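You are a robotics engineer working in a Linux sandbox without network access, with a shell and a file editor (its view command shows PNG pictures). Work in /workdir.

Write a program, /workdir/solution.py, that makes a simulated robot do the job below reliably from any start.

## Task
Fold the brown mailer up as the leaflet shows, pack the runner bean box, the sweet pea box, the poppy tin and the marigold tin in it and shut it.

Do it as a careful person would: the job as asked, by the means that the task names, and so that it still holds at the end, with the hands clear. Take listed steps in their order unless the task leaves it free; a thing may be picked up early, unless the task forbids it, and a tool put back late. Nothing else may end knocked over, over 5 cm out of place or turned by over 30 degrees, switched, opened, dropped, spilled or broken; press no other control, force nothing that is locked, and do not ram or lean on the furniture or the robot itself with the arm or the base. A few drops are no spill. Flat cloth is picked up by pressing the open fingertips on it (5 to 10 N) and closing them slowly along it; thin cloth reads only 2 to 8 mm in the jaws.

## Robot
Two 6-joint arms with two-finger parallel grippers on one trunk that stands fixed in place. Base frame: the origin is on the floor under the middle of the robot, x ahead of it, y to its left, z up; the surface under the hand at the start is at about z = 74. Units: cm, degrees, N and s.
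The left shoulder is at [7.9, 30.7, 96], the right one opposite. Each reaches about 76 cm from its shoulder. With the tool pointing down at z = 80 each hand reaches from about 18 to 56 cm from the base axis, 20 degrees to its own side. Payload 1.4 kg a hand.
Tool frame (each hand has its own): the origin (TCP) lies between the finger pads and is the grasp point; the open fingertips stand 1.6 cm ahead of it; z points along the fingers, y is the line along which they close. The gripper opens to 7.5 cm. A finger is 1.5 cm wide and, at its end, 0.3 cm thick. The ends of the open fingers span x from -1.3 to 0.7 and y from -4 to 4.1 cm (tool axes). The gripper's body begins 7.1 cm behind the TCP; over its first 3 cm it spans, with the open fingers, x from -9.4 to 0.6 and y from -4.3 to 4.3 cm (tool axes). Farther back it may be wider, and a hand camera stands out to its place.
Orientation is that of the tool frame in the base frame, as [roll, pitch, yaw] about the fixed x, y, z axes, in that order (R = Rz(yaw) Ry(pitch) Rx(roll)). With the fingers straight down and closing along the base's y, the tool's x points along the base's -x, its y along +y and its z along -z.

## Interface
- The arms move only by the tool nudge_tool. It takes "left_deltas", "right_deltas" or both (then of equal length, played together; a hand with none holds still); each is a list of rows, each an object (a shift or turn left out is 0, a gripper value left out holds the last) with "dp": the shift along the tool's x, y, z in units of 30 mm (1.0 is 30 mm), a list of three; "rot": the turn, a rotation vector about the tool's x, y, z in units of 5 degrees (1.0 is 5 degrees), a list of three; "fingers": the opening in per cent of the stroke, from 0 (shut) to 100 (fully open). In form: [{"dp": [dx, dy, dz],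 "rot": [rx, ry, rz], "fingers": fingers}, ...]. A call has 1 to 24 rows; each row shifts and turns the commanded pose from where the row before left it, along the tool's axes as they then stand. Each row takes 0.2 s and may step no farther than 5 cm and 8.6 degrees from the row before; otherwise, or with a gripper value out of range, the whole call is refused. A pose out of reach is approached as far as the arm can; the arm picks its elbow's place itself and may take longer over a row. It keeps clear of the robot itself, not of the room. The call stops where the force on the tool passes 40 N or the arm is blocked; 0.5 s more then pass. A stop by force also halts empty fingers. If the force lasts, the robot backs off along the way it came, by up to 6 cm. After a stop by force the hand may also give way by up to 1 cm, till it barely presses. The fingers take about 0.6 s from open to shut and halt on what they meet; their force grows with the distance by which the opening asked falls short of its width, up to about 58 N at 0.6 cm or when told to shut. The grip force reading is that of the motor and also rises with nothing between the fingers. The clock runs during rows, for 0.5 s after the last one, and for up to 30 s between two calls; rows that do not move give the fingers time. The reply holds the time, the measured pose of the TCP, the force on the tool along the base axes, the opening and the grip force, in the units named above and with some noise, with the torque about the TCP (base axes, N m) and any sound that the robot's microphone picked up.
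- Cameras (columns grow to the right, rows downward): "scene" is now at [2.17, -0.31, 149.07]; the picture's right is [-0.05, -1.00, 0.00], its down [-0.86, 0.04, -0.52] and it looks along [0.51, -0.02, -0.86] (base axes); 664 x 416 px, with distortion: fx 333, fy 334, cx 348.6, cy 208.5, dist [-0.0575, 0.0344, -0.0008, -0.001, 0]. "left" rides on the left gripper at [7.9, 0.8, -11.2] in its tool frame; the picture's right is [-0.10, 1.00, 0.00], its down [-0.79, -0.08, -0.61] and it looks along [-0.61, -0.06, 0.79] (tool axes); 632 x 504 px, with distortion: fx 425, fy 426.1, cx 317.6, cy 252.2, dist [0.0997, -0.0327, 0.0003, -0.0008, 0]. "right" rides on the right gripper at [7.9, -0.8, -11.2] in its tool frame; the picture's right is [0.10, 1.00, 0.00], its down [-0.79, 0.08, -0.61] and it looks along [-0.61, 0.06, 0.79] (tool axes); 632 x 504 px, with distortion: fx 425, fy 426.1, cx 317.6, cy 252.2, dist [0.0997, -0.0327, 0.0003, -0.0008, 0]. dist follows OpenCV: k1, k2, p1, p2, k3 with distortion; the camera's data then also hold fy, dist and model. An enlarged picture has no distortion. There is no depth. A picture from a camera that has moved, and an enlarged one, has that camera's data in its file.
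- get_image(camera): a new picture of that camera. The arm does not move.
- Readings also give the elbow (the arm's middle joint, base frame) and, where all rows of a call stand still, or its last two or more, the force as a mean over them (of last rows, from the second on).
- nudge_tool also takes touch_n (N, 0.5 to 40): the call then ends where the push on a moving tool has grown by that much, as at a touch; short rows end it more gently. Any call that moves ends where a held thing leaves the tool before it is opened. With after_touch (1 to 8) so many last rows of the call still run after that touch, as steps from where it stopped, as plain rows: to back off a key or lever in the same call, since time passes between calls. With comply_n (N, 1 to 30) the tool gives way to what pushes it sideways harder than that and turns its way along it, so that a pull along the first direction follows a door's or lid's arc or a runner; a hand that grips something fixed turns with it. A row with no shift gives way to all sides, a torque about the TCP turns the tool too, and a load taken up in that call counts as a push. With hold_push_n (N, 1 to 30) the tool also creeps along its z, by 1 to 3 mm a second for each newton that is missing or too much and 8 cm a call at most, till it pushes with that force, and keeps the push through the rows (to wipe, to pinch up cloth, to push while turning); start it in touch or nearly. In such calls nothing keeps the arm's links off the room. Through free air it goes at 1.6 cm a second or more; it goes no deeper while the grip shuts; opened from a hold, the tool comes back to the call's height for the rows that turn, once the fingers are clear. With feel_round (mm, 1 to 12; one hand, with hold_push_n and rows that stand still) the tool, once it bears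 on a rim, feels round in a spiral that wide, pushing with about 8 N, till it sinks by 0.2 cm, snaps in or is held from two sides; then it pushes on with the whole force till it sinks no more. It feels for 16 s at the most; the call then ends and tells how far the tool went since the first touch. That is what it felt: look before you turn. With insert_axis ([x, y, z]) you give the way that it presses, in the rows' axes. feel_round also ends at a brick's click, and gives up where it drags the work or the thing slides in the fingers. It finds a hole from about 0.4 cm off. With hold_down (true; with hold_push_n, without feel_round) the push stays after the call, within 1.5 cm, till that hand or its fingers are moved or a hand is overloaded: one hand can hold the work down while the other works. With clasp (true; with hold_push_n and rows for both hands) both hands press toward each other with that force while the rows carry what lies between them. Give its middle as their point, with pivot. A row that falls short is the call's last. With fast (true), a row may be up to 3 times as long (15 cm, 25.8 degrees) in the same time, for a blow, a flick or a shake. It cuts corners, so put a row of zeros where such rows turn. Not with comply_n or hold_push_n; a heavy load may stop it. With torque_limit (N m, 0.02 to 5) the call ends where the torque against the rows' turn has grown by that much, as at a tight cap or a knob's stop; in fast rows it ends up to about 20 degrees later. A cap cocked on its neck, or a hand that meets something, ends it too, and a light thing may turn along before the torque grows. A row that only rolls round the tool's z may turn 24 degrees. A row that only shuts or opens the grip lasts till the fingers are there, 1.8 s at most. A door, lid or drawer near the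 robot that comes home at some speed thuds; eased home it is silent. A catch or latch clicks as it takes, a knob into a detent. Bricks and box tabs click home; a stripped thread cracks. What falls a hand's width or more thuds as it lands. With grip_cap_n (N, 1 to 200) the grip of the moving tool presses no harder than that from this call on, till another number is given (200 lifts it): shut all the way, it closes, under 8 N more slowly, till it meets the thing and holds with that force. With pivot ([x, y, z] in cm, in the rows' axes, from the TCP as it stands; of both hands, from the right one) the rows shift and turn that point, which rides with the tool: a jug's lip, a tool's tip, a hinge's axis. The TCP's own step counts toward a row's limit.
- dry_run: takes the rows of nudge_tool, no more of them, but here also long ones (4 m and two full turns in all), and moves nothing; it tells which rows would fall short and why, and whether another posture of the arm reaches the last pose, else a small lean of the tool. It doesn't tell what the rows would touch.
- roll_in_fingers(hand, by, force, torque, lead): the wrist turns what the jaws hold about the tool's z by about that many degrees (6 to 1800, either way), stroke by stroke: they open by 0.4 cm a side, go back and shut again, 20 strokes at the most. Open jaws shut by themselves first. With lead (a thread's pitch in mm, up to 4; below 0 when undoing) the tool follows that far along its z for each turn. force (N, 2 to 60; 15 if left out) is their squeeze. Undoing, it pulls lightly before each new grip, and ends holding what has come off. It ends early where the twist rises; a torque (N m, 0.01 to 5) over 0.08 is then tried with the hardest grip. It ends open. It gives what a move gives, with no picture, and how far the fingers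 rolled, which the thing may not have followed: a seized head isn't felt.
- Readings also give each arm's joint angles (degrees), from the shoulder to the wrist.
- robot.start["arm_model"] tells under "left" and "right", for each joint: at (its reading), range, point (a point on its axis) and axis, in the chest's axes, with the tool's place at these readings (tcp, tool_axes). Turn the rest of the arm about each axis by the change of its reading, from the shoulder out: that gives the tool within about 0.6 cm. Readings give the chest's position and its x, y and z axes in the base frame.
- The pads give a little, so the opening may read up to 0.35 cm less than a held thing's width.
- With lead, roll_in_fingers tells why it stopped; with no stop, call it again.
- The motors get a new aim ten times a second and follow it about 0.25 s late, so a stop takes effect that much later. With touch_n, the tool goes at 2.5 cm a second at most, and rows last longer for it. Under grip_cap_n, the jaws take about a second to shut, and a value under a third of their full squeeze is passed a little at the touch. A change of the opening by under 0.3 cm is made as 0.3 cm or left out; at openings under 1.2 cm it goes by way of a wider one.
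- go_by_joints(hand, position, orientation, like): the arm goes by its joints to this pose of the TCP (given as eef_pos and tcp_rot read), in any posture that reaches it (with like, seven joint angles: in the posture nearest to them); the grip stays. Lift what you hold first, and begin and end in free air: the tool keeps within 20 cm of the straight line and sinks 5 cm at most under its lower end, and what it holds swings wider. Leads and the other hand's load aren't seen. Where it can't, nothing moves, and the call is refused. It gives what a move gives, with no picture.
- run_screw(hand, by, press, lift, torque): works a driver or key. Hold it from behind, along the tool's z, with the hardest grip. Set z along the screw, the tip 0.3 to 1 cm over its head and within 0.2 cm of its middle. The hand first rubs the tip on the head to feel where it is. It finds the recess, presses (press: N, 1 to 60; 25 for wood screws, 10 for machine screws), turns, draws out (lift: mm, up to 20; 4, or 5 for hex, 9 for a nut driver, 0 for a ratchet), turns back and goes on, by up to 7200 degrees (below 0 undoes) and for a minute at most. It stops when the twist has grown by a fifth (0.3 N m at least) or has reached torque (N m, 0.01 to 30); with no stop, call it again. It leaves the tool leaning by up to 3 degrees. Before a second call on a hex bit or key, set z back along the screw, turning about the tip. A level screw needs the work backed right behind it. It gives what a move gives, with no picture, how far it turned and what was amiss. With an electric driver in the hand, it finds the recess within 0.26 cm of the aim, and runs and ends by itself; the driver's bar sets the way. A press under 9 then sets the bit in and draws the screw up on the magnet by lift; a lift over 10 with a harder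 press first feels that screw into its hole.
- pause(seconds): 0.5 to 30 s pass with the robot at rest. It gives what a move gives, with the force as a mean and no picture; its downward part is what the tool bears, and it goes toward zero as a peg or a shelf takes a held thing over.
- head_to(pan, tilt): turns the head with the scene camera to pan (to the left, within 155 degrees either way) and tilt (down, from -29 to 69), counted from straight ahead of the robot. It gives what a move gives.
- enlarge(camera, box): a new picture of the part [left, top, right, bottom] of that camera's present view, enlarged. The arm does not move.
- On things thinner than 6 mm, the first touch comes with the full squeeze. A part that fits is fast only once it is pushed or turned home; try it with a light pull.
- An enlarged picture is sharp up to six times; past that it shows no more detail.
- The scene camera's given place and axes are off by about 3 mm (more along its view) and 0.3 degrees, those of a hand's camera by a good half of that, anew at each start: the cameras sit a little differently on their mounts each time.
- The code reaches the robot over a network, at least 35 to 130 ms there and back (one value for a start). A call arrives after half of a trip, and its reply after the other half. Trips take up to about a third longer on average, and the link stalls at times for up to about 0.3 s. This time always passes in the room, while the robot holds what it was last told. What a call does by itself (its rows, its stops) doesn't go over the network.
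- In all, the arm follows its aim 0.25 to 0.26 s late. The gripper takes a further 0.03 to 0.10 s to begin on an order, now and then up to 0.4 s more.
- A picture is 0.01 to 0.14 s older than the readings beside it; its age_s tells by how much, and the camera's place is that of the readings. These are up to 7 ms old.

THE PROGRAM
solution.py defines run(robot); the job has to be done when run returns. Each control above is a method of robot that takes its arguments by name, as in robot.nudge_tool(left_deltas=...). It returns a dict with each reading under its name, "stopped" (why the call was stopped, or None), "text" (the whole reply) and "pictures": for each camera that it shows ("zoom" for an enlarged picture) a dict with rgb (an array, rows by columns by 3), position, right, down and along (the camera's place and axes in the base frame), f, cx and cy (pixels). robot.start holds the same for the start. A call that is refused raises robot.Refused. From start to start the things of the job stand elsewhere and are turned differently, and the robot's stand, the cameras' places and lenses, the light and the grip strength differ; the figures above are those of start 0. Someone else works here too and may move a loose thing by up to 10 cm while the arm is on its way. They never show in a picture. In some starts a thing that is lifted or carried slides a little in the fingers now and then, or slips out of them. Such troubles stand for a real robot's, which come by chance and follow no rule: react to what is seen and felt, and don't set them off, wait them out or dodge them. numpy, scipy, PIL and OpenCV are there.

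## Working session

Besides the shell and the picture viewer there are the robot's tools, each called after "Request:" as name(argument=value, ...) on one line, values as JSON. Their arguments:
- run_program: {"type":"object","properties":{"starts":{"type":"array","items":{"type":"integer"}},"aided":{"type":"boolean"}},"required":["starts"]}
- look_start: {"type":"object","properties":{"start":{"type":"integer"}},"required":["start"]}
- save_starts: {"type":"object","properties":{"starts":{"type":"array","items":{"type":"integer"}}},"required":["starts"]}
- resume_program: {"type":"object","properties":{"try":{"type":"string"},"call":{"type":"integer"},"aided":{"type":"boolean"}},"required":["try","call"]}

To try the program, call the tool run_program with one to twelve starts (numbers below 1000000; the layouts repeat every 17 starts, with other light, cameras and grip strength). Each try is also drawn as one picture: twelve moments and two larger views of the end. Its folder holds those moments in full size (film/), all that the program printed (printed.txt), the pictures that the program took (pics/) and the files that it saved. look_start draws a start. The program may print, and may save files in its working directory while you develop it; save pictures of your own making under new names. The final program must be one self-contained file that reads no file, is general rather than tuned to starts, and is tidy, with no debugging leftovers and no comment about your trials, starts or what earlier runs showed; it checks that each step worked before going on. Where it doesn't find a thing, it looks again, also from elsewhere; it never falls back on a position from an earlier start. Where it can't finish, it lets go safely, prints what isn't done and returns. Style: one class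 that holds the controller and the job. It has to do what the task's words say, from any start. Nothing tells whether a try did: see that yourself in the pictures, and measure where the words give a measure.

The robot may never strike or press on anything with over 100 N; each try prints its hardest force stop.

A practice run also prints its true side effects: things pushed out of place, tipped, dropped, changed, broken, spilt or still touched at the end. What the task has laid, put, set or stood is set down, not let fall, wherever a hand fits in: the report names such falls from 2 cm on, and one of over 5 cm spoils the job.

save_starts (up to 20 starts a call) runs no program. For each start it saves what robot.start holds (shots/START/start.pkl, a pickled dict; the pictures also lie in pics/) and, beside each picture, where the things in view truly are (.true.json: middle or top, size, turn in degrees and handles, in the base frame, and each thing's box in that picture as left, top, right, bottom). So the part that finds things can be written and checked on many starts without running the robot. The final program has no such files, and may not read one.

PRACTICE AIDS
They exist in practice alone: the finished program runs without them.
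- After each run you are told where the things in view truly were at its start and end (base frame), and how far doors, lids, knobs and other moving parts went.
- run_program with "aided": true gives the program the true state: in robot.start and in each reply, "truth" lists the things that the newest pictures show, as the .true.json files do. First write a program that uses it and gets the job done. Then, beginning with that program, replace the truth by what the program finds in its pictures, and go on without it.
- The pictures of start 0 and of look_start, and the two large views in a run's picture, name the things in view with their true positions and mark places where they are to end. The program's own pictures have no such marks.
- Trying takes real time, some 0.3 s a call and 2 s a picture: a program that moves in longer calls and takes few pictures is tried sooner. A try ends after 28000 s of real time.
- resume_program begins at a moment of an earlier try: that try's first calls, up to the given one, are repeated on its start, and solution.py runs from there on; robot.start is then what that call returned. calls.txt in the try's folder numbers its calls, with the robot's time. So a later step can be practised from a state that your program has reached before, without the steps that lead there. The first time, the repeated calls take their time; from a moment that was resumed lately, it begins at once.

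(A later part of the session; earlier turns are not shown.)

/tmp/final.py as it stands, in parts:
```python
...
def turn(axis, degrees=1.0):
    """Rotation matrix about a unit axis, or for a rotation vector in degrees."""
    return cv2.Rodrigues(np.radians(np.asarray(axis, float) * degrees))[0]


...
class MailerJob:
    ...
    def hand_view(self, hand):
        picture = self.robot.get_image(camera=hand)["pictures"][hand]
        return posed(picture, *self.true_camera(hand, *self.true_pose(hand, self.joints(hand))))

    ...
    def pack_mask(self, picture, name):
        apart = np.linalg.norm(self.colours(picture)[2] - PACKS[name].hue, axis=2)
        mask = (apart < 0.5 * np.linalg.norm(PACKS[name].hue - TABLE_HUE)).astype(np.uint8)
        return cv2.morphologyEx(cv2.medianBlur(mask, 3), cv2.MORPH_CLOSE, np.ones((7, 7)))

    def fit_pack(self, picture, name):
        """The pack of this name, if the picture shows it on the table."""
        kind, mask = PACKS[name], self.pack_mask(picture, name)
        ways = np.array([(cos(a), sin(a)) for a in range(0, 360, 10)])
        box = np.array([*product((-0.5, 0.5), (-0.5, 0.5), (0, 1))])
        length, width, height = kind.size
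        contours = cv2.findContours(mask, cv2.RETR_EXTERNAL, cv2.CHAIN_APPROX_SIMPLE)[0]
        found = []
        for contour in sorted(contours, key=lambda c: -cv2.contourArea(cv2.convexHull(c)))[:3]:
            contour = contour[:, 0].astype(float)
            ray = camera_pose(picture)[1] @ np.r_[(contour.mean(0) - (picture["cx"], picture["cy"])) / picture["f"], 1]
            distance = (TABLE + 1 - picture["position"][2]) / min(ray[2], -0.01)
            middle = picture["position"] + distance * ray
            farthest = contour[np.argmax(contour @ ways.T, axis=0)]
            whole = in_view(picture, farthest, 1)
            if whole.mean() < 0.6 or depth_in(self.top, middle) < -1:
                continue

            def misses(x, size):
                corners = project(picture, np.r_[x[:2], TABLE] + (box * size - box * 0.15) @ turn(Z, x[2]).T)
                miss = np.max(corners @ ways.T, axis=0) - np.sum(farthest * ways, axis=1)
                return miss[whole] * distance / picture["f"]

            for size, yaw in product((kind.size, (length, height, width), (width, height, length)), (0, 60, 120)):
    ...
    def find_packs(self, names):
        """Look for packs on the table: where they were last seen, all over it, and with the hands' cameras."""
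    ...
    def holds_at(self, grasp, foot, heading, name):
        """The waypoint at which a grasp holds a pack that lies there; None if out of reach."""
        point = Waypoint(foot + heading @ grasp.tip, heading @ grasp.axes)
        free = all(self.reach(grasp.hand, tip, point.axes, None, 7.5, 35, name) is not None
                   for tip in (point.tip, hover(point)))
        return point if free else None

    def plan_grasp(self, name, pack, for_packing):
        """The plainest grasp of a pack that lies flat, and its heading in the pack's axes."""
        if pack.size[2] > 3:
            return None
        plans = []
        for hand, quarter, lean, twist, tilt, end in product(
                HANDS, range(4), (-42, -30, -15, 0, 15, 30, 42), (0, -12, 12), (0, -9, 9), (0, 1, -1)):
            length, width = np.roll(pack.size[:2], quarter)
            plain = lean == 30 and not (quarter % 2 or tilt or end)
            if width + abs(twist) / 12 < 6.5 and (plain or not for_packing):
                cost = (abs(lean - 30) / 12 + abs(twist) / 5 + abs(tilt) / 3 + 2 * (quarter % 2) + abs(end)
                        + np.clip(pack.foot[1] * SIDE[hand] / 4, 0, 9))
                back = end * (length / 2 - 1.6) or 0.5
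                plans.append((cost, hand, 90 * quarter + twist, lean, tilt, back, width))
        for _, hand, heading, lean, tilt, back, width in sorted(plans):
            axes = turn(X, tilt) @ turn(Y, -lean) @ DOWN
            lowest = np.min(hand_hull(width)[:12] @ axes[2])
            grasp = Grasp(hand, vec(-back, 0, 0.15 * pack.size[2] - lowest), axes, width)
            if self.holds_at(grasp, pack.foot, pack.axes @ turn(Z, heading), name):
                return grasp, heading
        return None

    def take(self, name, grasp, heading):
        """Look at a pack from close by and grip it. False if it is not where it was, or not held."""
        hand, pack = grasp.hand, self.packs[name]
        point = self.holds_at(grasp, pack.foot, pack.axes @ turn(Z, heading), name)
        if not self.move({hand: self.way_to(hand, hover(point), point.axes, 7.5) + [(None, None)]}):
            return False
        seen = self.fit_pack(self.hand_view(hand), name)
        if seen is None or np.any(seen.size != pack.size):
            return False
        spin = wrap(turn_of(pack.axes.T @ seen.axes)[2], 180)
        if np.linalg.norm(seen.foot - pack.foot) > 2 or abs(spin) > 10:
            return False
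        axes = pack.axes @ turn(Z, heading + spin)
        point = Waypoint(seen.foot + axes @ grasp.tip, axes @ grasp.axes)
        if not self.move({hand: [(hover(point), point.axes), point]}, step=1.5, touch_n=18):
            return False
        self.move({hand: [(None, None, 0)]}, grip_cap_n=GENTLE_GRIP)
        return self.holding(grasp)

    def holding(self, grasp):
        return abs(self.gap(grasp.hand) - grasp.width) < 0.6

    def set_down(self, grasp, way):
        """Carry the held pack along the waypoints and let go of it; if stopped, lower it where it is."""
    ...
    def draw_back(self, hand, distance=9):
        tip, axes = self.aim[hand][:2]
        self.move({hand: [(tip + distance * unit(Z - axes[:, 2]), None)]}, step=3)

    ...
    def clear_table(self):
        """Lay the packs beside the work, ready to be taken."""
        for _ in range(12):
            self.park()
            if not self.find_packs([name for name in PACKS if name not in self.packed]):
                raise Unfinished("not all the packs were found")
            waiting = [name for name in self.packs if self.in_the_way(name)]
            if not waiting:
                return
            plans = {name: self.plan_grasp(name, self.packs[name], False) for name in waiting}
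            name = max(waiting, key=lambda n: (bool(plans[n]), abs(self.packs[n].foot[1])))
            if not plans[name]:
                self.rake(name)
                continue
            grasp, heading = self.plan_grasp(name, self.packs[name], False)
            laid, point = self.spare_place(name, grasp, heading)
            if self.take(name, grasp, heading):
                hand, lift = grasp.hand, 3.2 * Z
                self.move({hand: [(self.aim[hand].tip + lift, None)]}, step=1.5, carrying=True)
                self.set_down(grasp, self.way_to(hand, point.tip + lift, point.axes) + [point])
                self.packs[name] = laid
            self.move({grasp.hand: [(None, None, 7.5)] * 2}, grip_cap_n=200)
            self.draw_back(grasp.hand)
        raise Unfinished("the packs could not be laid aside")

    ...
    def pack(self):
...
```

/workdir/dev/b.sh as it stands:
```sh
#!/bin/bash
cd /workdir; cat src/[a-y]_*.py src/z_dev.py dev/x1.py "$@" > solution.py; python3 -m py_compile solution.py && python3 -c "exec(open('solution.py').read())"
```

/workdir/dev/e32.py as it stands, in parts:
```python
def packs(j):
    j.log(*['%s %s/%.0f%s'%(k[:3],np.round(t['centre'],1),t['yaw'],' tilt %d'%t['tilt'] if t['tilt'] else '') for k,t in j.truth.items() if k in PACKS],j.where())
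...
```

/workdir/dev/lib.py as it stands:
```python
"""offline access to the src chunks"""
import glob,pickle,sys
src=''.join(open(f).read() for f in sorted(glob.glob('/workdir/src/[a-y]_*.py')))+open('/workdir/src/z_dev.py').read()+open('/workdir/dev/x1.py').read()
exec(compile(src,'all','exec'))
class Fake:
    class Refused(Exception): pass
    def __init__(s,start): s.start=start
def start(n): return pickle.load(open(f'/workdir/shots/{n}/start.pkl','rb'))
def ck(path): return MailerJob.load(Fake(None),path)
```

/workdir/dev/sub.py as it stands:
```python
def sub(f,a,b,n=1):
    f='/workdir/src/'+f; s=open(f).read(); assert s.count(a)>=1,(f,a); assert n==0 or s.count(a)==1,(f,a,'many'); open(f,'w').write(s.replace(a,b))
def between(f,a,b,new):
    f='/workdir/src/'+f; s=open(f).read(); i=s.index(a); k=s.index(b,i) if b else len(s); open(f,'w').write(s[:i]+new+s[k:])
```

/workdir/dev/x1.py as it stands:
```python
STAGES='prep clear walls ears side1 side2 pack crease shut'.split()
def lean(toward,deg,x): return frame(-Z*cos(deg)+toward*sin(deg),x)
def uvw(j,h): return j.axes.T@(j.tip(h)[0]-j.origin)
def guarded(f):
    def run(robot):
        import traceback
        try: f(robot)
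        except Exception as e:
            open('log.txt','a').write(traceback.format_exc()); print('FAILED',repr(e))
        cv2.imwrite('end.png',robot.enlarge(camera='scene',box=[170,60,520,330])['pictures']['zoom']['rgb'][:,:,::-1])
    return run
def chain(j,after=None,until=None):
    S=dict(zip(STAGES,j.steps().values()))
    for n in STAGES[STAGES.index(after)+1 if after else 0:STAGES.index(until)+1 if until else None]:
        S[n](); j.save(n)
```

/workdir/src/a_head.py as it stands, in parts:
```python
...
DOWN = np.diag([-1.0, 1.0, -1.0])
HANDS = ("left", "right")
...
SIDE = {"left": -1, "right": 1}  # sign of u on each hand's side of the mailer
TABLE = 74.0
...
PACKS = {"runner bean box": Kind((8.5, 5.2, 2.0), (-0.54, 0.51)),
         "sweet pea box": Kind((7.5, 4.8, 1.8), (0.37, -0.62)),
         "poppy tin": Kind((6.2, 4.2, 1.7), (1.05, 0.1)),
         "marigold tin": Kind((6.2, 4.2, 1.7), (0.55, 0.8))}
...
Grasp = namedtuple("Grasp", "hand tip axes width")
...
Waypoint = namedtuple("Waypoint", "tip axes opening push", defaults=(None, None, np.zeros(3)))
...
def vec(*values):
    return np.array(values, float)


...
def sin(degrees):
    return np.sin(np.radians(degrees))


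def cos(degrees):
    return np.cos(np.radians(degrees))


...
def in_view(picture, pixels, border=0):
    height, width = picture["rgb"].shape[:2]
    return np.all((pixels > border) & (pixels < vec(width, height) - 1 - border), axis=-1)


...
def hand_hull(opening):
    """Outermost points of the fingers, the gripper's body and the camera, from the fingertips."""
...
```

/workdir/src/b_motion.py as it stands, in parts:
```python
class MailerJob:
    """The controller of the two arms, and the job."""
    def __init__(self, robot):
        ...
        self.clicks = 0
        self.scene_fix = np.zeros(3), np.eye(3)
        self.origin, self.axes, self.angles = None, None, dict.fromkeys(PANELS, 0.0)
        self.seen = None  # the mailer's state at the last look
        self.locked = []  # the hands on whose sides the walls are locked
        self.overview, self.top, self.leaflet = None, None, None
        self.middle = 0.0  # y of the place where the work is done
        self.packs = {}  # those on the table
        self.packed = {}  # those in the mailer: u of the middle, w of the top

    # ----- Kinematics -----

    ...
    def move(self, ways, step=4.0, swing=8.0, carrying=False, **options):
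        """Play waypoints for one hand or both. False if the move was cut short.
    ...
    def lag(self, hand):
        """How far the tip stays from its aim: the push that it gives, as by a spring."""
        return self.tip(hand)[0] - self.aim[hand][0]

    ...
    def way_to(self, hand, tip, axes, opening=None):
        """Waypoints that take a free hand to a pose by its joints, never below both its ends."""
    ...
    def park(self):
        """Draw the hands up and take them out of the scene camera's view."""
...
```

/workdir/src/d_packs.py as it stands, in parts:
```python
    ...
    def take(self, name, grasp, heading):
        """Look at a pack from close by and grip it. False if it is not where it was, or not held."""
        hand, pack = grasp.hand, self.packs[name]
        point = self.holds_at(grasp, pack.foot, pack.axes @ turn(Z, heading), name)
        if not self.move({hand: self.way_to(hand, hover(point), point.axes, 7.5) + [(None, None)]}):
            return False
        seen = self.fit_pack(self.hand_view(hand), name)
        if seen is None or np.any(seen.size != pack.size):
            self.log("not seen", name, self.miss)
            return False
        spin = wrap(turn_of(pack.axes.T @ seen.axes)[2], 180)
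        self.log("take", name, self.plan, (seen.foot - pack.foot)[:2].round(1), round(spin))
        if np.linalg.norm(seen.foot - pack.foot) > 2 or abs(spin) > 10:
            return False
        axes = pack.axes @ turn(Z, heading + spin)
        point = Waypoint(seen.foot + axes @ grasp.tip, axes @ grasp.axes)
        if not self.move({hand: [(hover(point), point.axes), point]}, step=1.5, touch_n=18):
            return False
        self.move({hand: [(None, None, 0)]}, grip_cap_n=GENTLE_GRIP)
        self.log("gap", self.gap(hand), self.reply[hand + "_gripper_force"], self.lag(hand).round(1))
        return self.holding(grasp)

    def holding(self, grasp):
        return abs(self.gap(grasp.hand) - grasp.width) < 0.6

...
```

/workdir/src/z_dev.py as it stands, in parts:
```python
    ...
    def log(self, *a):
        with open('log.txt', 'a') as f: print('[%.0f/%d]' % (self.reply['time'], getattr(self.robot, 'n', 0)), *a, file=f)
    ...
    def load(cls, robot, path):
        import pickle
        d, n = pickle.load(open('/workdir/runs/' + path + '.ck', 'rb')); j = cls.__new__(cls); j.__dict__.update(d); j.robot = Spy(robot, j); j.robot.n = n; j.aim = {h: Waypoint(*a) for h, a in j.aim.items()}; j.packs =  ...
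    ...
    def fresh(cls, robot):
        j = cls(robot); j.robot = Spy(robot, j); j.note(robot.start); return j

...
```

View /workdir/pics/a.png

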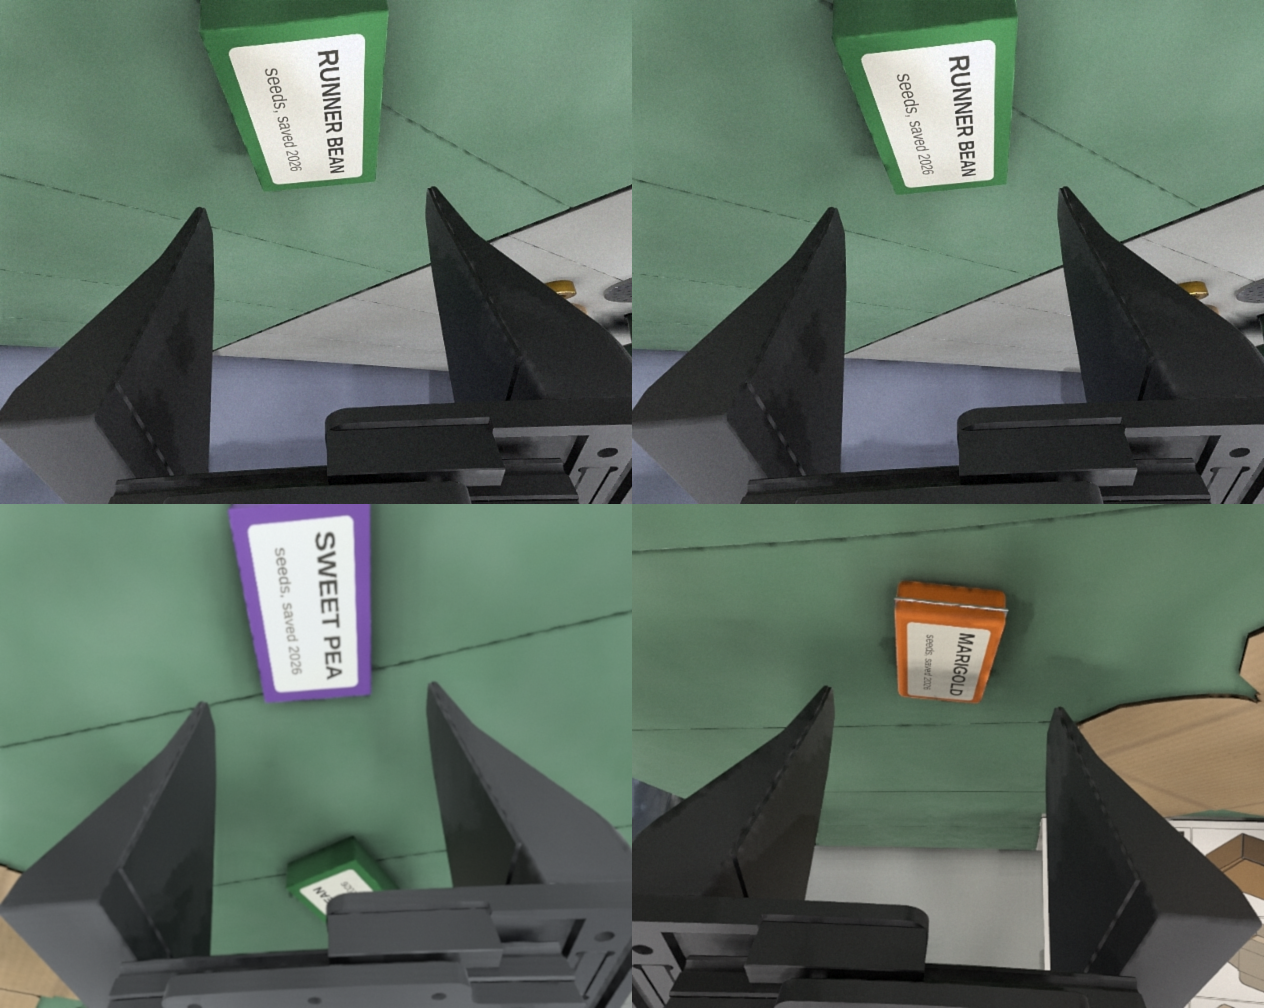

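```bash
cd /workdir; cat dev/sim.py | head -30; cat runs/093_start111/pics/064_left.json | head -c 900; cat > /tmp/q.py <<'E'
import sys; sys.argv=sys.argv[:1]
exec(open('/workdir/dev/sim.py').read())
import json
def pic(f):
    d=json.load(open(f+'.json')); d={k:(np.array(v) if isinstance(v,list) else v) for k,v in d.items()}; d['rgb']=cv2.imread(f+'.png')[:,:,::-1].copy(); return d
j=MailerJob(Fake(start(0))); j.top=np.array([(10,-60),(90,-60),(90,70),(10,70.)])
for f,n in (('093_start111/pics/064_left','runner bean box'),('093_start111/pics/073_left','runner bean box'),('093_start106/pics/064_left','sweet pea box'),('093_start106/pics/155_left','sweet pea box')):
    p=pic('/workdir/runs/'+f); print(f,j.fit_pack(p,n),j.miss)
    m=j.pack_mask(p,n); cv2.imwrite('/tmp/m%s.png'%f[-8:-5],m*255)
    c=max(cv2.findContours(m, cv2.RETR_EXTERNAL, cv2.CHAIN_APPROX_SIMPLE)[0],key=lambda c:cv2.contourArea(cv2.convexHull(c)))[:,0]
    ways = np.array([(cos(a), sin(a)) for a in range(0, 360, 10)]); print(in_view(p,c[np.argmax(c@ways.T,axis=0)],1).mean())
E
python3 /tmp/q.py
```

```text
"""offline clearance checker"""
exec(open('/workdir/dev/lib.py').read())
from scipy.spatial import cKDTree, ConvexHull
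def finger_pts(g):
    P=[]
    for z in np.arange(1.6,-7.1,-.4):
        x0=np.interp(-z,[-1.6,1,4,5,8],[-.8,-3,-6,-8.8,-8.8]); t=np.interp(-z,[-1.6,1,3,5,8],[.27,.85,1.5,2.4,2.4])
        for x in np.linspace(x0,.6,int((.6-x0)/.5)+2):
            for y in (0,t):
                P+= [(x,g/2+y,z),(x,-g/2-y,z)]
    return np.array(P)
def boxpts(lo,hi,d=.7):
    A=[np.linspace(a,b,int((b-a)/d)+2) for a,b in zip(lo,hi)]; G=np.stack(np.meshgrid(*A),-1).reshape(-1,3)
    return G[np.any((G==lo)|(G==hi),axis=1)]
BODY=np.vstack([boxpts(vec(-9.4,-4.3,-9.5),vec(.6,4.3,-7.1)),[(-4.4+2.9*cos(a),2.9*sin(a),z) for a in range(0,360,20) for z in np.arange(-17,-9,.8)],boxpts(vec(-9,-1.6,-11.5),vec(-7,1.6,-9))])
CAM=np.vstack([boxpts(vec(7.1,-2,-13.9),vec(10.3,2,-10.7)),boxpts(vec(-1.5,-.6,-13),vec(7.5,.6,-12))])
def capsule(a,b,r):
    d=unit(b-a); e=unit(np.cross(d,vec(.3,.5,.8))); f=np.cross(d,e)
    return np.array([a+(b-a)*t+r*(e*cos(k)+f*sin(k)) for t in np.linspace(0,1,int(np.linalg.norm(b-a)/1.5)+2) for k in range(0,360,30)])
def hand_parts(j,h,w,g,guess=None):
    tcp=w[0]-w[1]@TIP; q,m=j.inverse(h,tcp,w[1],guess); _,_,pts,ax=j.forward(h,q)
    W=tcp+w[1]@vec(-4.4,0,-16.6); a5=unit(pts[4]-W)
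    parts={'finger':tcp+finger_pts(g)@w[1].T,'body':tcp+BODY@w[1].T,'cam':tcp+CAM@w[1].T,
      'wrist':np.vstack([capsule(W+a5*3,W+a5*9,3.3),capsule(pts[3],W,3.3)]),'fore':capsule(pts[2],pts[3],4)}
    return parts,q,m
def panel_dist(j,angles,P):
    out={}; L=(P-j.origin)@j.axes
    for n,(R,t) in folded(angles).items():
        p=(L-t)@R; C=PANELS[n].corners; a=C; b=np.roll(C,-1,0); e=b-a
        rel=p[:,None,:2]-a; s=np.clip((rel*e).sum(-1)/(e*e).sum(-1),0,1); d=np.linalg.norm(rel-s[...,None]*e,axis=-1).min(1)
{"position": [22.97, 28.43, 86.55], "right": [-0.6103, 0.7896, 0.0632], "down": [0.3377, 0.1872, 0.9224], "along": [0.7166, 0.5844, -0.3809], "f": 425.0, "cx": 317.6, "cy": 252.2, "fy": 426.1, "dist": [0.0997, -0.0327, 0.0003, -0.0008, 0], "model": "radial", "age_s": 0.054}093_start111/pics/064_left None 1
0.5833333333333334
093_start111/pics/073_left None 1
0.5277777777777778
093_start106/pics/064_left None 1
0.5833333333333334
093_start106/pics/155_left Pack(foot=array([28.06, 47.12, 74.  ]), axes=array([[ 1.  ,  0.08,  0.  ],
       [-0.08,  1.  ,  0.  ],
       [ 0.  ,  0.  ,  1.  ]]), size=array([7.5, 4.8, 1.8])) 0.024644525409117265
0.6111111111111112
```

```bash
cd /workdir; cat > /tmp/ed.py <<'E'
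exec(open('/workdir/dev/sub.py').read())
sub('d_packs.py','''    def fit_pack(self, picture, name):
        """The pack of this name, if the picture shows it on the table."""
''','''    def fit_pack(self, picture, name, share=0.6):
        """The pack of this name, if the picture shows that share of its outline on the table."""
''')
sub('d_packs.py','whole.mean() < 0.6','whole.mean() < share')
sub('d_packs.py','''        """The plainest grasp of a pack that lies flat, and its heading in the pack's axes."""''',
'''        """The plainest grasp of a flat pack that has not failed there, and its heading in the pack's axes."""''')
sub('d_packs.py','2 * (quarter % 2) + abs(end)','2 * (quarter % 2) + 3 * abs(end)')
sub('d_packs.py','''            if self.holds_at(grasp, pack.foot, pack.axes @ turn(Z, heading), name):
''','''            point = self.holds_at(grasp, pack.foot, pack.axes @ turn(Z, heading), name)
            if point and not any(np.linalg.norm(point.tip - failed.tip) < 1
                                 and np.allclose(point.axes, failed.axes, atol=0.08) for failed in self.failed_grasps):
''')
sub('d_packs.py','''        point = self.holds_at(grasp, pack.foot, pack.axes @ turn(Z, heading), name)
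        if not self.move({hand: self.way_to(hand, hover''','''        point = self.holds_at(grasp, pack.foot, pack.axes @ turn(Z, heading), name)
        self.failed_grasps.append(point)
        if not self.move({hand: self.way_to(hand, hover''')
sub('d_packs.py','self.fit_pack(self.hand_view(hand), name)\n        if seen is None','self.fit_pack(self.hand_view(hand), name, 0.4)\n        if seen is None')
sub('d_packs.py','''self.lag(hand).round(1))
        return self.holding(grasp)
''','''self.lag(hand).round(1))
        if self.holding(grasp):
            self.failed_grasps.clear()
        return self.holding(grasp)
''')
sub('d_packs.py','''            grasp, heading = self.plan_grasp(name, self.packs[name], False)
            laid, point''','''            grasp, heading = plans[name]
            laid, point''')
sub('d_packs.py','for _ in range(12):\n            self.park()','for _ in range(20):\n            self.park()')
sub('b_motion.py','''        self.packed = {}  # those in the mailer: u of the middle, w of the top
''','''        self.packed = {}  # those in the mailer: u of the middle, w of the top
        self.failed_grasps = []  # waypoints, since a pack was last held
''')
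E
python3 /tmp/ed.py; sed -i 's/j.fit_pack(p,n)/j.fit_pack(p,n,.4)/' /tmp/q.py; python3 /tmp/q.py; python3 dev/final.py /tmp/final.py; grep -n "self.plan\b" src/*.py
```

```text
093_start111/pics/064_left Pack(foot=array([33.38, 36.87, 74.  ]), axes=array([[ 0.72, -0.69,  0.  ],
       [ 0.69,  0.72,  0.  ],
       [ 0.  ,  0.  ,  1.  ]]), size=array([8.5, 5.2, 2. ])) 0.10757489982614706
0.5833333333333334
093_start111/pics/073_left Pack(foot=array([33.47, 36.93, 74.  ]), axes=array([[ 0.72, -0.69,  0.  ],
       [ 0.69,  0.72,  0.  ],
       [ 0.  ,  0.  ,  1.  ]]), size=array([8.5, 5.2, 2. ])) 0.07235966996915784
0.5277777777777778
093_start106/pics/064_left Pack(foot=array([28.02, 47.1 , 74.  ]), axes=array([[ 1.  ,  0.08,  0.  ],
       [-0.08,  1.  ,  0.  ],
       [ 0.  ,  0.  ,  1.  ]]), size=array([7.5, 4.8, 1.8])) 0.026357335399993388
0.5833333333333334
093_start106/pics/155_left Pack(foot=array([28.06, 47.12, 74.  ]), axes=array([[ 1.  ,  0.08,  0.  ],
       [-0.08,  1.  ,  0.  ],
       [ 0.  ,  0.  ,  1.  ]]), size=array([7.5, 4.8, 1.8])) 0.024644525409117265
0.6111111111111112
unused globals/methods ['run']
unused attrs set() unknown attrs set()
1898 lines; long: []
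src/d_packs.py:155:        self.log("take", name, self.plan, (seen.foot - pack.foot)[:2].round(1), round(spin))
```

```bash
cd /workdir; cat > dev/e38.py <<'E'
@guarded
def run(robot):
    j=MailerJob.fresh(robot); chain(j,until='prep'); rng=np.random.default_rng(int(abs(j.origin[0]*100)))
    for lean,end in product((-42,-30,-15,0,15,42),(0,1,-1)):
        j.park(); j.find_packs(list(PACKS))
        opts=list(product(PACKS,HANDS,range(4),(0,-12,12),(0,-9,9)))
        for k in rng.permutation(len(opts)):
            name,hand,quarter,twist,tilt=opts[k]; pack=j.packs[name]
            length,width=np.roll(pack.size[:2],quarter)
            if width+abs(twist)/12>=6.5 or pack.size[2]>3 or pack.foot[1]*SIDE[hand]>0: continue
            back=end*(length/2-1.6) or .5; heading=90*quarter+twist
            axes=turn(X,tilt)@turn(Y,-lean)@DOWN; lowest=np.min(hand_hull(width)[:12]@axes[2])
            grasp=Grasp(hand,vec(-back,0,.15*pack.size[2]-lowest),axes,width)
            point=j.holds_at(grasp,pack.foot,pack.axes@turn(Z,heading),name)
            if point: break
        else:
            j.log('none',lean,end); continue
        j.plan=(hand[0],heading,lean,tilt,round(back,1))
        if j.take(name,grasp,heading):
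            tip=j.aim[hand].tip
            j.move({hand:[(tip+3.2*Z,None)]},step=1.5,carrying=True); j.robot.pause(seconds=1); j.move({hand:[(None,None)]})
            t=j.truth[name]; j.log('   lifted z %.1f tilt %s'%(t['centre'][2]-TABLE,t['tilt']))
            j.set_down(grasp,[(tip+3*Z,None),Waypoint(tip,j.aim[hand].axes)])
        else: j.log('   TAKE FAILED',j.plan)
        j.move({hand:[(None,None,7.5)]*2},grip_cap_n=200); j.draw_back(hand)
E
dev/b.sh dev/e38.py
```

```text
(no output)
```

Request:
run_program(starts=[111,13], aided=true)

```text
start 111: the program ran to its end; ended at 486 s after 332 calls; force stops 0; side effects: none; picture: runs/094_start111/film.png
truly, at the start (base frame, cm): brown mailer middle [31.3, -0.2, 74.1], turned -99.0 degrees; runner bean box middle [32.8, 36.5, 75.0], turned 43.0 degrees; brown mailer inside top [31.7, -0.3, 74.3], turned -99.0 degrees; sweet pea box middle [48.8, 18.0, 74.9], turned -130.0 degrees; poppy tin middle [40.0, -32.6, 74.8], turned -169.0 degrees; marigold tin middle [39.7, -22.1, 74.8], turned -69.0 degrees; brown mailer left inner wall middle [34.5, 18.9, 74.1], turned to 0.0 degrees (shut 90.0, open 0.0); brown mailer left wall top middle [34.0, 15.8, 74.1], turned to 0.0 degrees (shut 90.0, open 0.0); brown mailer left outer wall middle [33.4, 12.6, 74.1], turned to -0.0 degrees (shut 90.0, open 0.0); brown mailer left back ear middle [41.6, 10.4, 74.1], turned to 0.0 degrees (shut 90.0, open 0.0); brown mailer left front ear middle [25.0, 13.2, 74.1], turned to -0.0 degrees (shut 90.0, open 0.0); brown mailer right outer wall middle [29.1, -13.1, 74.1], turned to -0.0 degrees (shut 90.0, open 0.0); brown mailer right front ear middle [21.0, -10.9, 74.1], turned to -0.0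 degrees (shut 90.0, open 0.0); brown mailer left lid wing middle [49.9, 7.9, 74.1], turned to 0.0 degrees (shut 90.0, open 0.0); brown mailer right wall top middle [28.6, -16.3, 74.1], turned to 0.0 degrees (shut 90.0, open 0.0); brown mailer front wall middle [22.9, 1.2, 74.1], turned to 0.0 degrees (shut 90.0, open 0.0)
truly, at the end (base frame, cm): brown mailer middle [31.3, -0.3, 74.2], turned -100.0 degrees; runner bean box middle [32.5, 36.6, 75.0], turned 63.0 degrees; brown mailer inside top [31.7, -0.3, 74.3], turned -100.0 degrees; sweet pea box middle [48.6, 18.4, 74.9], turned -135.0 degrees; poppy tin middle [40.3, -32.1, 74.8], turned 173.0 degrees; marigold tin middle [39.4, -21.9, 74.8], turned -61.0 degrees; brown mailer left inner wall middle [34.5, 18.9, 74.2], turned to 0.0 degrees (shut 90.0, open 0.0); brown mailer left wall top middle [34.0, 15.8, 74.2], turned to 0.0 degrees (shut 90.0, open 0.0); brown mailer left outer wall middle [33.5, 12.6, 74.2], turned to -0.0 degrees (shut 90.0, open 0.0); brown mailer left front ear middle [25.0, 13.2, 74.2], turned to 0.0 degrees (shut 90.0, open 0.0); brown mailer left back ear middle [41.6, 10.4, 74.2], turned to 0.0 degrees (shut 90.0, open 0.0); brown mailer left lid wing middle [49.9, 7.8, 74.2], turned to -0.0 degrees (shut 90.0, open 0.0); brown mailer right inner wall middle [28.1, -19.4, 74.2], turned to -0.0 degrees (shut 90.0, open 0.0); brown mailer front wall middle [22.9, 1.2, 74.2], turned to 0.0 degrees (shut 90.0, open 0.0); brown mailer right wall top middle [28.6, -16.3, 74.2], turned to -0.0 degrees (shut 90.0, open 0.0); brown mailer back wall middle [39.8, -1.7, 74.2], turned to -0.0 degrees (shut 90.0, open 0.0)
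truly, parts that move: brown mailer left inner wall turns from 90 (shut) to 0 (open) degrees: 0 at the start, 0 to 0 on the way, 0 at the end; brown mailer left wall top turns from 90 (shut) to 0 (open) degrees: 0 at the start, 0 to 0 on the way, 0 at the end; brown mailer left outer wall turns from 90 (shut) to 0 (open) degrees: -0 at the start, -0 to -0 on the way, -0 at the end; brown mailer left back ear turns from 90 (shut) to 0 (open) degrees: 0 at the start, 0 to 0 on the way, 0 at the end; brown mailer left front ear turns from 90 (shut) to 0 (open) degrees: -0 at the start, -0 to -0 on the way, 0 at the end; brown mailer right outer wall turns from 90 (shut) to 0 (open) degrees: -0 at the start, -0 to -0 on the way, 0 at the end; brown mailer right front ear turns from 90 (shut) to 0 (open) degrees: -0 at the start, -0 to -0 on the way, 0 at the end; brown mailer left lid wing turns from 90 (shut) to 0 (open) degrees: 0 at the start, 0 to 0 on the way, -0 at the end

start 13: the program ran to its end; ended at 394 s after 319 calls; force stops 0; side effects: none; picture: runs/094_start13/film.png
truly, at the start (base frame, cm): brown mailer middle [27.0, 11.5, 74.1], turned -123.0 degrees; runner bean box middle [42.6, 44.3, 75.0], turned -136.0 degrees; brown mailer inside top [27.3, 11.3, 74.3], turned -123.0 degrees; sweet pea box middle [31.2, 42.4, 74.9], turned -174.0 degrees; poppy tin middle [41.3, -24.1, 74.8], turned -62.0 degrees; marigold tin middle [23.2, -31.4, 74.8], turned -159.0 degrees; brown mailer right back ear middle [27.4, -3.3, 74.1], turned to 0.0 degrees (shut 90.0, open 0.0); brown mailer right outer wall middle [19.9, 0.6, 74.1], turned to -0.0 degrees (shut 90.0, open 0.0); brown mailer right lid wing middle [35.2, -7.1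, 74.1], turned to 0.0 degrees (shut 90.0, open 0.0); brown mailer right wall top middle [18.1, -2.1, 74.1], turned to 0.0 degrees (shut 90.0, open 0.0); brown mailer right inner wall middle [16.4, -4.8, 74.1], turned to 0.0 degrees (shut 90.0, open 0.0); brown mailer back wall middle [34.2, 6.8, 74.1], turned to -0.0 degrees (shut 90.0, open 0.0); brown mailer left front ear middle [26.6, 26.4, 74.1], turned to -0.0 degrees (shut 90.0, open 0.0); brown mailer lid middle [41.2, 2.3, 74.1], turned to -0.0 degrees (shut 90.0, open 0.0); brown mailer left outer wall middle [34.1, 22.4, 74.1], turned to -0.0 degrees (shut 90.0, open 0.0); brown mailer left wall top middle [35.8, 25.1, 74.1], turned to 0.0 degrees (shut 90.0, open 0.0)
truly, at the end (base frame, cm): brown mailer middle [27.0, 11.5, 74.1], turned -123.0 degrees; runner bean box middle [42.7, 42.8, 75.0], turned -135.0 degrees; brown mailer inside top [27.3, 11.3, 74.3], turned -123.0 degrees; sweet pea box middle [31.2, 41.9, 74.9], turned -170.0 degrees; poppy tin middle [41.9, -24.8, 74.8], turned -25.0 degrees; marigold tin middle [23.2, -31.5, 74.8], turned -148.0 degrees; brown mailer right lid wing middle [35.2, -7.1, 74.1], turned to 0.0 degrees (shut 90.0, open 0.0); brown mailer tuck flap middle [47.9, -2.1, 74.1], turned to -0.0 degrees (shut 90.0, open 0.0); brown mailer right back ear middle [27.4, -3.3, 74.1], turned to 0.0 degrees (shut 90.0, open 0.0); brown mailer lid middle [41.2, 2.3, 74.1], turned to -0.0 degrees (shut 90.0, open 0.0); brown mailer right inner wall middle [16.4, -4.8, 74.1], turned to 0.0 degrees (shut 90.0, open 0.0); brown mailer left front ear middle [26.6, 26.4, 74.1], turned to -0.0 degrees (shut 90.0, open 0.0); brown mailer right wall top middle [18.1, -2.1, 74.1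], turned to 0.0 degrees (shut 90.0, open 0.0); brown mailer back wall middle [34.2, 6.8, 74.1], turned to -0.0 degrees (shut 90.0, open 0.0); brown mailer right outer wall middle [19.9, 0.6, 74.1], turned to -0.0 degrees (shut 90.0, open 0.0); brown mailer left inner wall middle [37.6, 27.8, 74.1], turned to 0.0 degrees (shut 90.0, open 0.0)
truly, parts that move: brown mailer right back ear turns from 90 (shut) to 0 (open) degrees: 0 at the start, 0 to 0 on the way, 0 at the end; brown mailer right outer wall turns from 90 (shut) to 0 (open) degrees: -0 at the start, -0 to -0 on the way, -0 at the end; brown mailer right lid wing turns from 90 (shut) to 0 (open) degrees: 0 at the start, 0 to 0 on the way, 0 at the end; brown mailer right wall top turns from 90 (shut) to 0 (open) degrees: 0 at the start, 0 to 0 on the way, 0 at the end; brown mailer right inner wall turns from 90 (shut) to 0 (open) degrees: 0 at the start, 0 to 0 on the way, 0 at the end; brown mailer back wall turns from 90 (shut) to 0 (open) degrees: -0 at the start, -0 to -0 on the way, -0 at the end; brown mailer left front ear turns from 90 (shut) to 0 (open) degrees: -0 at the start, -0 to -0 on the way, -0 at the end; brown mailer lid turns from 90 (shut) to 0 (open) degrees: -0 at the start, -0 to -0 on the way, -0 at the end
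```

```bash
cd /workdir; for s in 111 13; do echo == $s; sed 's/^\[[0-9/]*\] //' runs/094_start$s/log.txt | tail -n +4 | tr '\n' '|' | sed 's/|take/\ntake/g; s/|none/\nnone/g;s/|not seen/\nnot seen/g' | sed -E 's/(runner bean box|sweet pea box|marigold tin|poppy tin)/\1/; s/\[[^]]*\]\|   lifted/lifted/; s/set down (True|False) ([0-9.]+) \[[^]]*\]/\1/' | cut -c1-200; echo; done
```

```text
== 111
none -42 0
take runner bean box ('l', 12, -42, 0, np.float64(2.6)) [ 0.  -0.2] 0|gap 5.1 12.7 lifted z 3.6 tilt 0|True
take runner bean box ('l', 180, -42, 0, np.float64(-2.6)) [-0.   0.1] 0|gap 5.12 10.3 lifted z 3.8 tilt 0|True
take poppy tin ('r', 90, -30, 0, 0.5) [0.  0.1] 0|gap 6.17 11.9 lifted z 3.6 tilt 0|True
take poppy tin ('r', 90, -30, 0, np.float64(0.5)) [0.  0.1] 1|gap 6.17 11.4 lifted z 3.7 tilt 0|True
take sweet pea box ('l', 168, -30, 9, np.float64(-2.2)) [-0.1 -0. ] -1|gap 4.94 6.6 lifted z 3.5 tilt 1|True
take runner bean box ('l', 0, -15, -9, 0.5) [ 0.1 -0.2] 0|gap 5.24 5.7 lifted z 3.8 tilt 0|True
take marigold tin ('r', 0, -15, 0, np.float64(1.5)) [-0.1  0.2] 0|gap 4.16 11.3 lifted z 3.6 tilt 0|True
take sweet pea box ('l', 180, -15, -9, np.float64(-2.2)) [-0.1 -0.1] 0|gap 4.8 10.5 lifted z 3.6 tilt 1|True
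take poppy tin ('r', 270, 0, 0, 0.5) [0. 0.] 2|gap 6.16 11.7 lifted z 3.4 tilt 1|True
take marigold tin ('r', 168, 0, 0, np.float64(1.5)) [-0. -0.] -1|gap 4.16 12.0 lifted z 3.5 tilt 0|True
take poppy tin ('r', 90, 0, -9, np.float64(-0.5)) [-0.   0.3] 0|gap 6.27 5.5 lifted z 3.6 tilt 1|True
take marigold tin ('r', 0, 15, 9, 0.5) [-0.2  0.2] 0|gap 4.26 10.5 lifted z 3.6 tilt 0|True
take marigold tin ('r', 12, 15, 0, np.float64(1.5)) [-0.1  0.3] 1|gap 4.16 11.7 lifted z 3.7 tilt 0|True
take poppy tin ('r', -12, 15, 9, np.float64(-1.5)) [0.1 0.1] 1|gap 4.24 7.9 lifted z 3.6 tilt 2|True
take marigold tin ('r', 192, 42, 9, 0.5) [ 0.3 -0.2] 1|gap 4.38 9.8 lifted z 3.5 tilt 1|True
take poppy tin ('r', -12, 42, -9, np.float64(1.5)) [0.4 0. ] 0|gap 4.36 9.3 lifted z 3.4 tilt 2|True
take runner bean box ('l', 12, 42, 0, np.float64(-2.6)) [0.  0.3] -1|gap 5.17 10.1 lifted z 4.0 tilt 0|True|

== 13
none -42 0
none -42 1
none -42 -1
take marigold tin ('r', 12, -30, -9, 0.5) [-0.1  0.2] 0|gap 4.33 6.3 lifted z 3.6 tilt 2|True
take sweet pea box ('l', 12, -30, 9, np.float64(2.2)) [-0.  -0.1] 0|gap 4.75 11.0 lifted z 3.5 tilt 1|True
take poppy tin ('r', 12, -30, 9, np.float64(-1.5)) [-0.1  0.2] 0|gap 4.29 11.6 lifted z 3.7 tilt 0|True
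take sweet pea box ('l', 0, -15, -9, 0.5) [-0.  -0.2] 0|gap 4.79 11.8 lifted z 3.4 tilt 0|True
take poppy tin ('r', 12, -15, 9, np.float64(1.5)) [0.1 0.2] 0|gap 4.26 10.7 lifted z 3.5 tilt 1|True
take sweet pea box ('l', 0, -15, -9, np.float64(-2.2)) [ 0.  -0.2] 0|gap 4.83 9.0 lifted z 3.7 tilt 0|True
take sweet pea box ('l', -12, 0, 0, 0.5) [-0.  -0.1] 0|gap 4.83 10.4 lifted z 3.7 tilt 0|True
take runner bean box ('l', -12, 0, 9, np.float64(2.6)) [0.1 0.1] 0|gap 5.59 7.1 [ 0.1 -0.1  0.1]|!! lifted z 1.0 tilt 0|False
take runner bean box ('l', -12, 0, 0, np.float64(-2.6)) [-0.1 -0.1] 0|gap 5.4 11.1 lifted z 3.4 tilt 0|True
take poppy tin ('r', 192, 15, -9, 0.5) [0.  0.1] 0|gap 4.26 12.2 lifted z 3.5 tilt 3|True
take runner bean box ('l', 0, 15, 9, np.float64(2.6)) [ 0.1 -0.1] 0|gap 5.28 6.6 lifted z 3.5 tilt 1|True
take runner bean box ('l', 12, 15, 9, np.float64(-2.6)) [ 0.  -0.1] 1|gap 5.55 10.5 lifted z 2.6 tilt 19|True
take poppy tin ('r', -12, 42, 9, 0.5) [0.1 0.1] 0|gap 4.26 11.1 lifted z 3.6 tilt 3|True
take poppy tin ('r', 90, 42, 0, np.float64(0.5)) [0.1 0.5] 0|gap 6.16 9.1 lifted z 3.5 tilt 1|True
take poppy tin ('r', 12, 42, -9, np.float64(-1.5)) [0.  0.1] 0|gap 4.26 22.4 lifted z 3.7 tilt 3|True|
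```

```bash
cd /workdir
python3 dev/final.py; cp -r src bak/src_095; cp solution.py bak/final_095.py
```

```text
unused globals/methods ['run']
unused attrs set() unknown attrs set()
1898 lines; long: []
```

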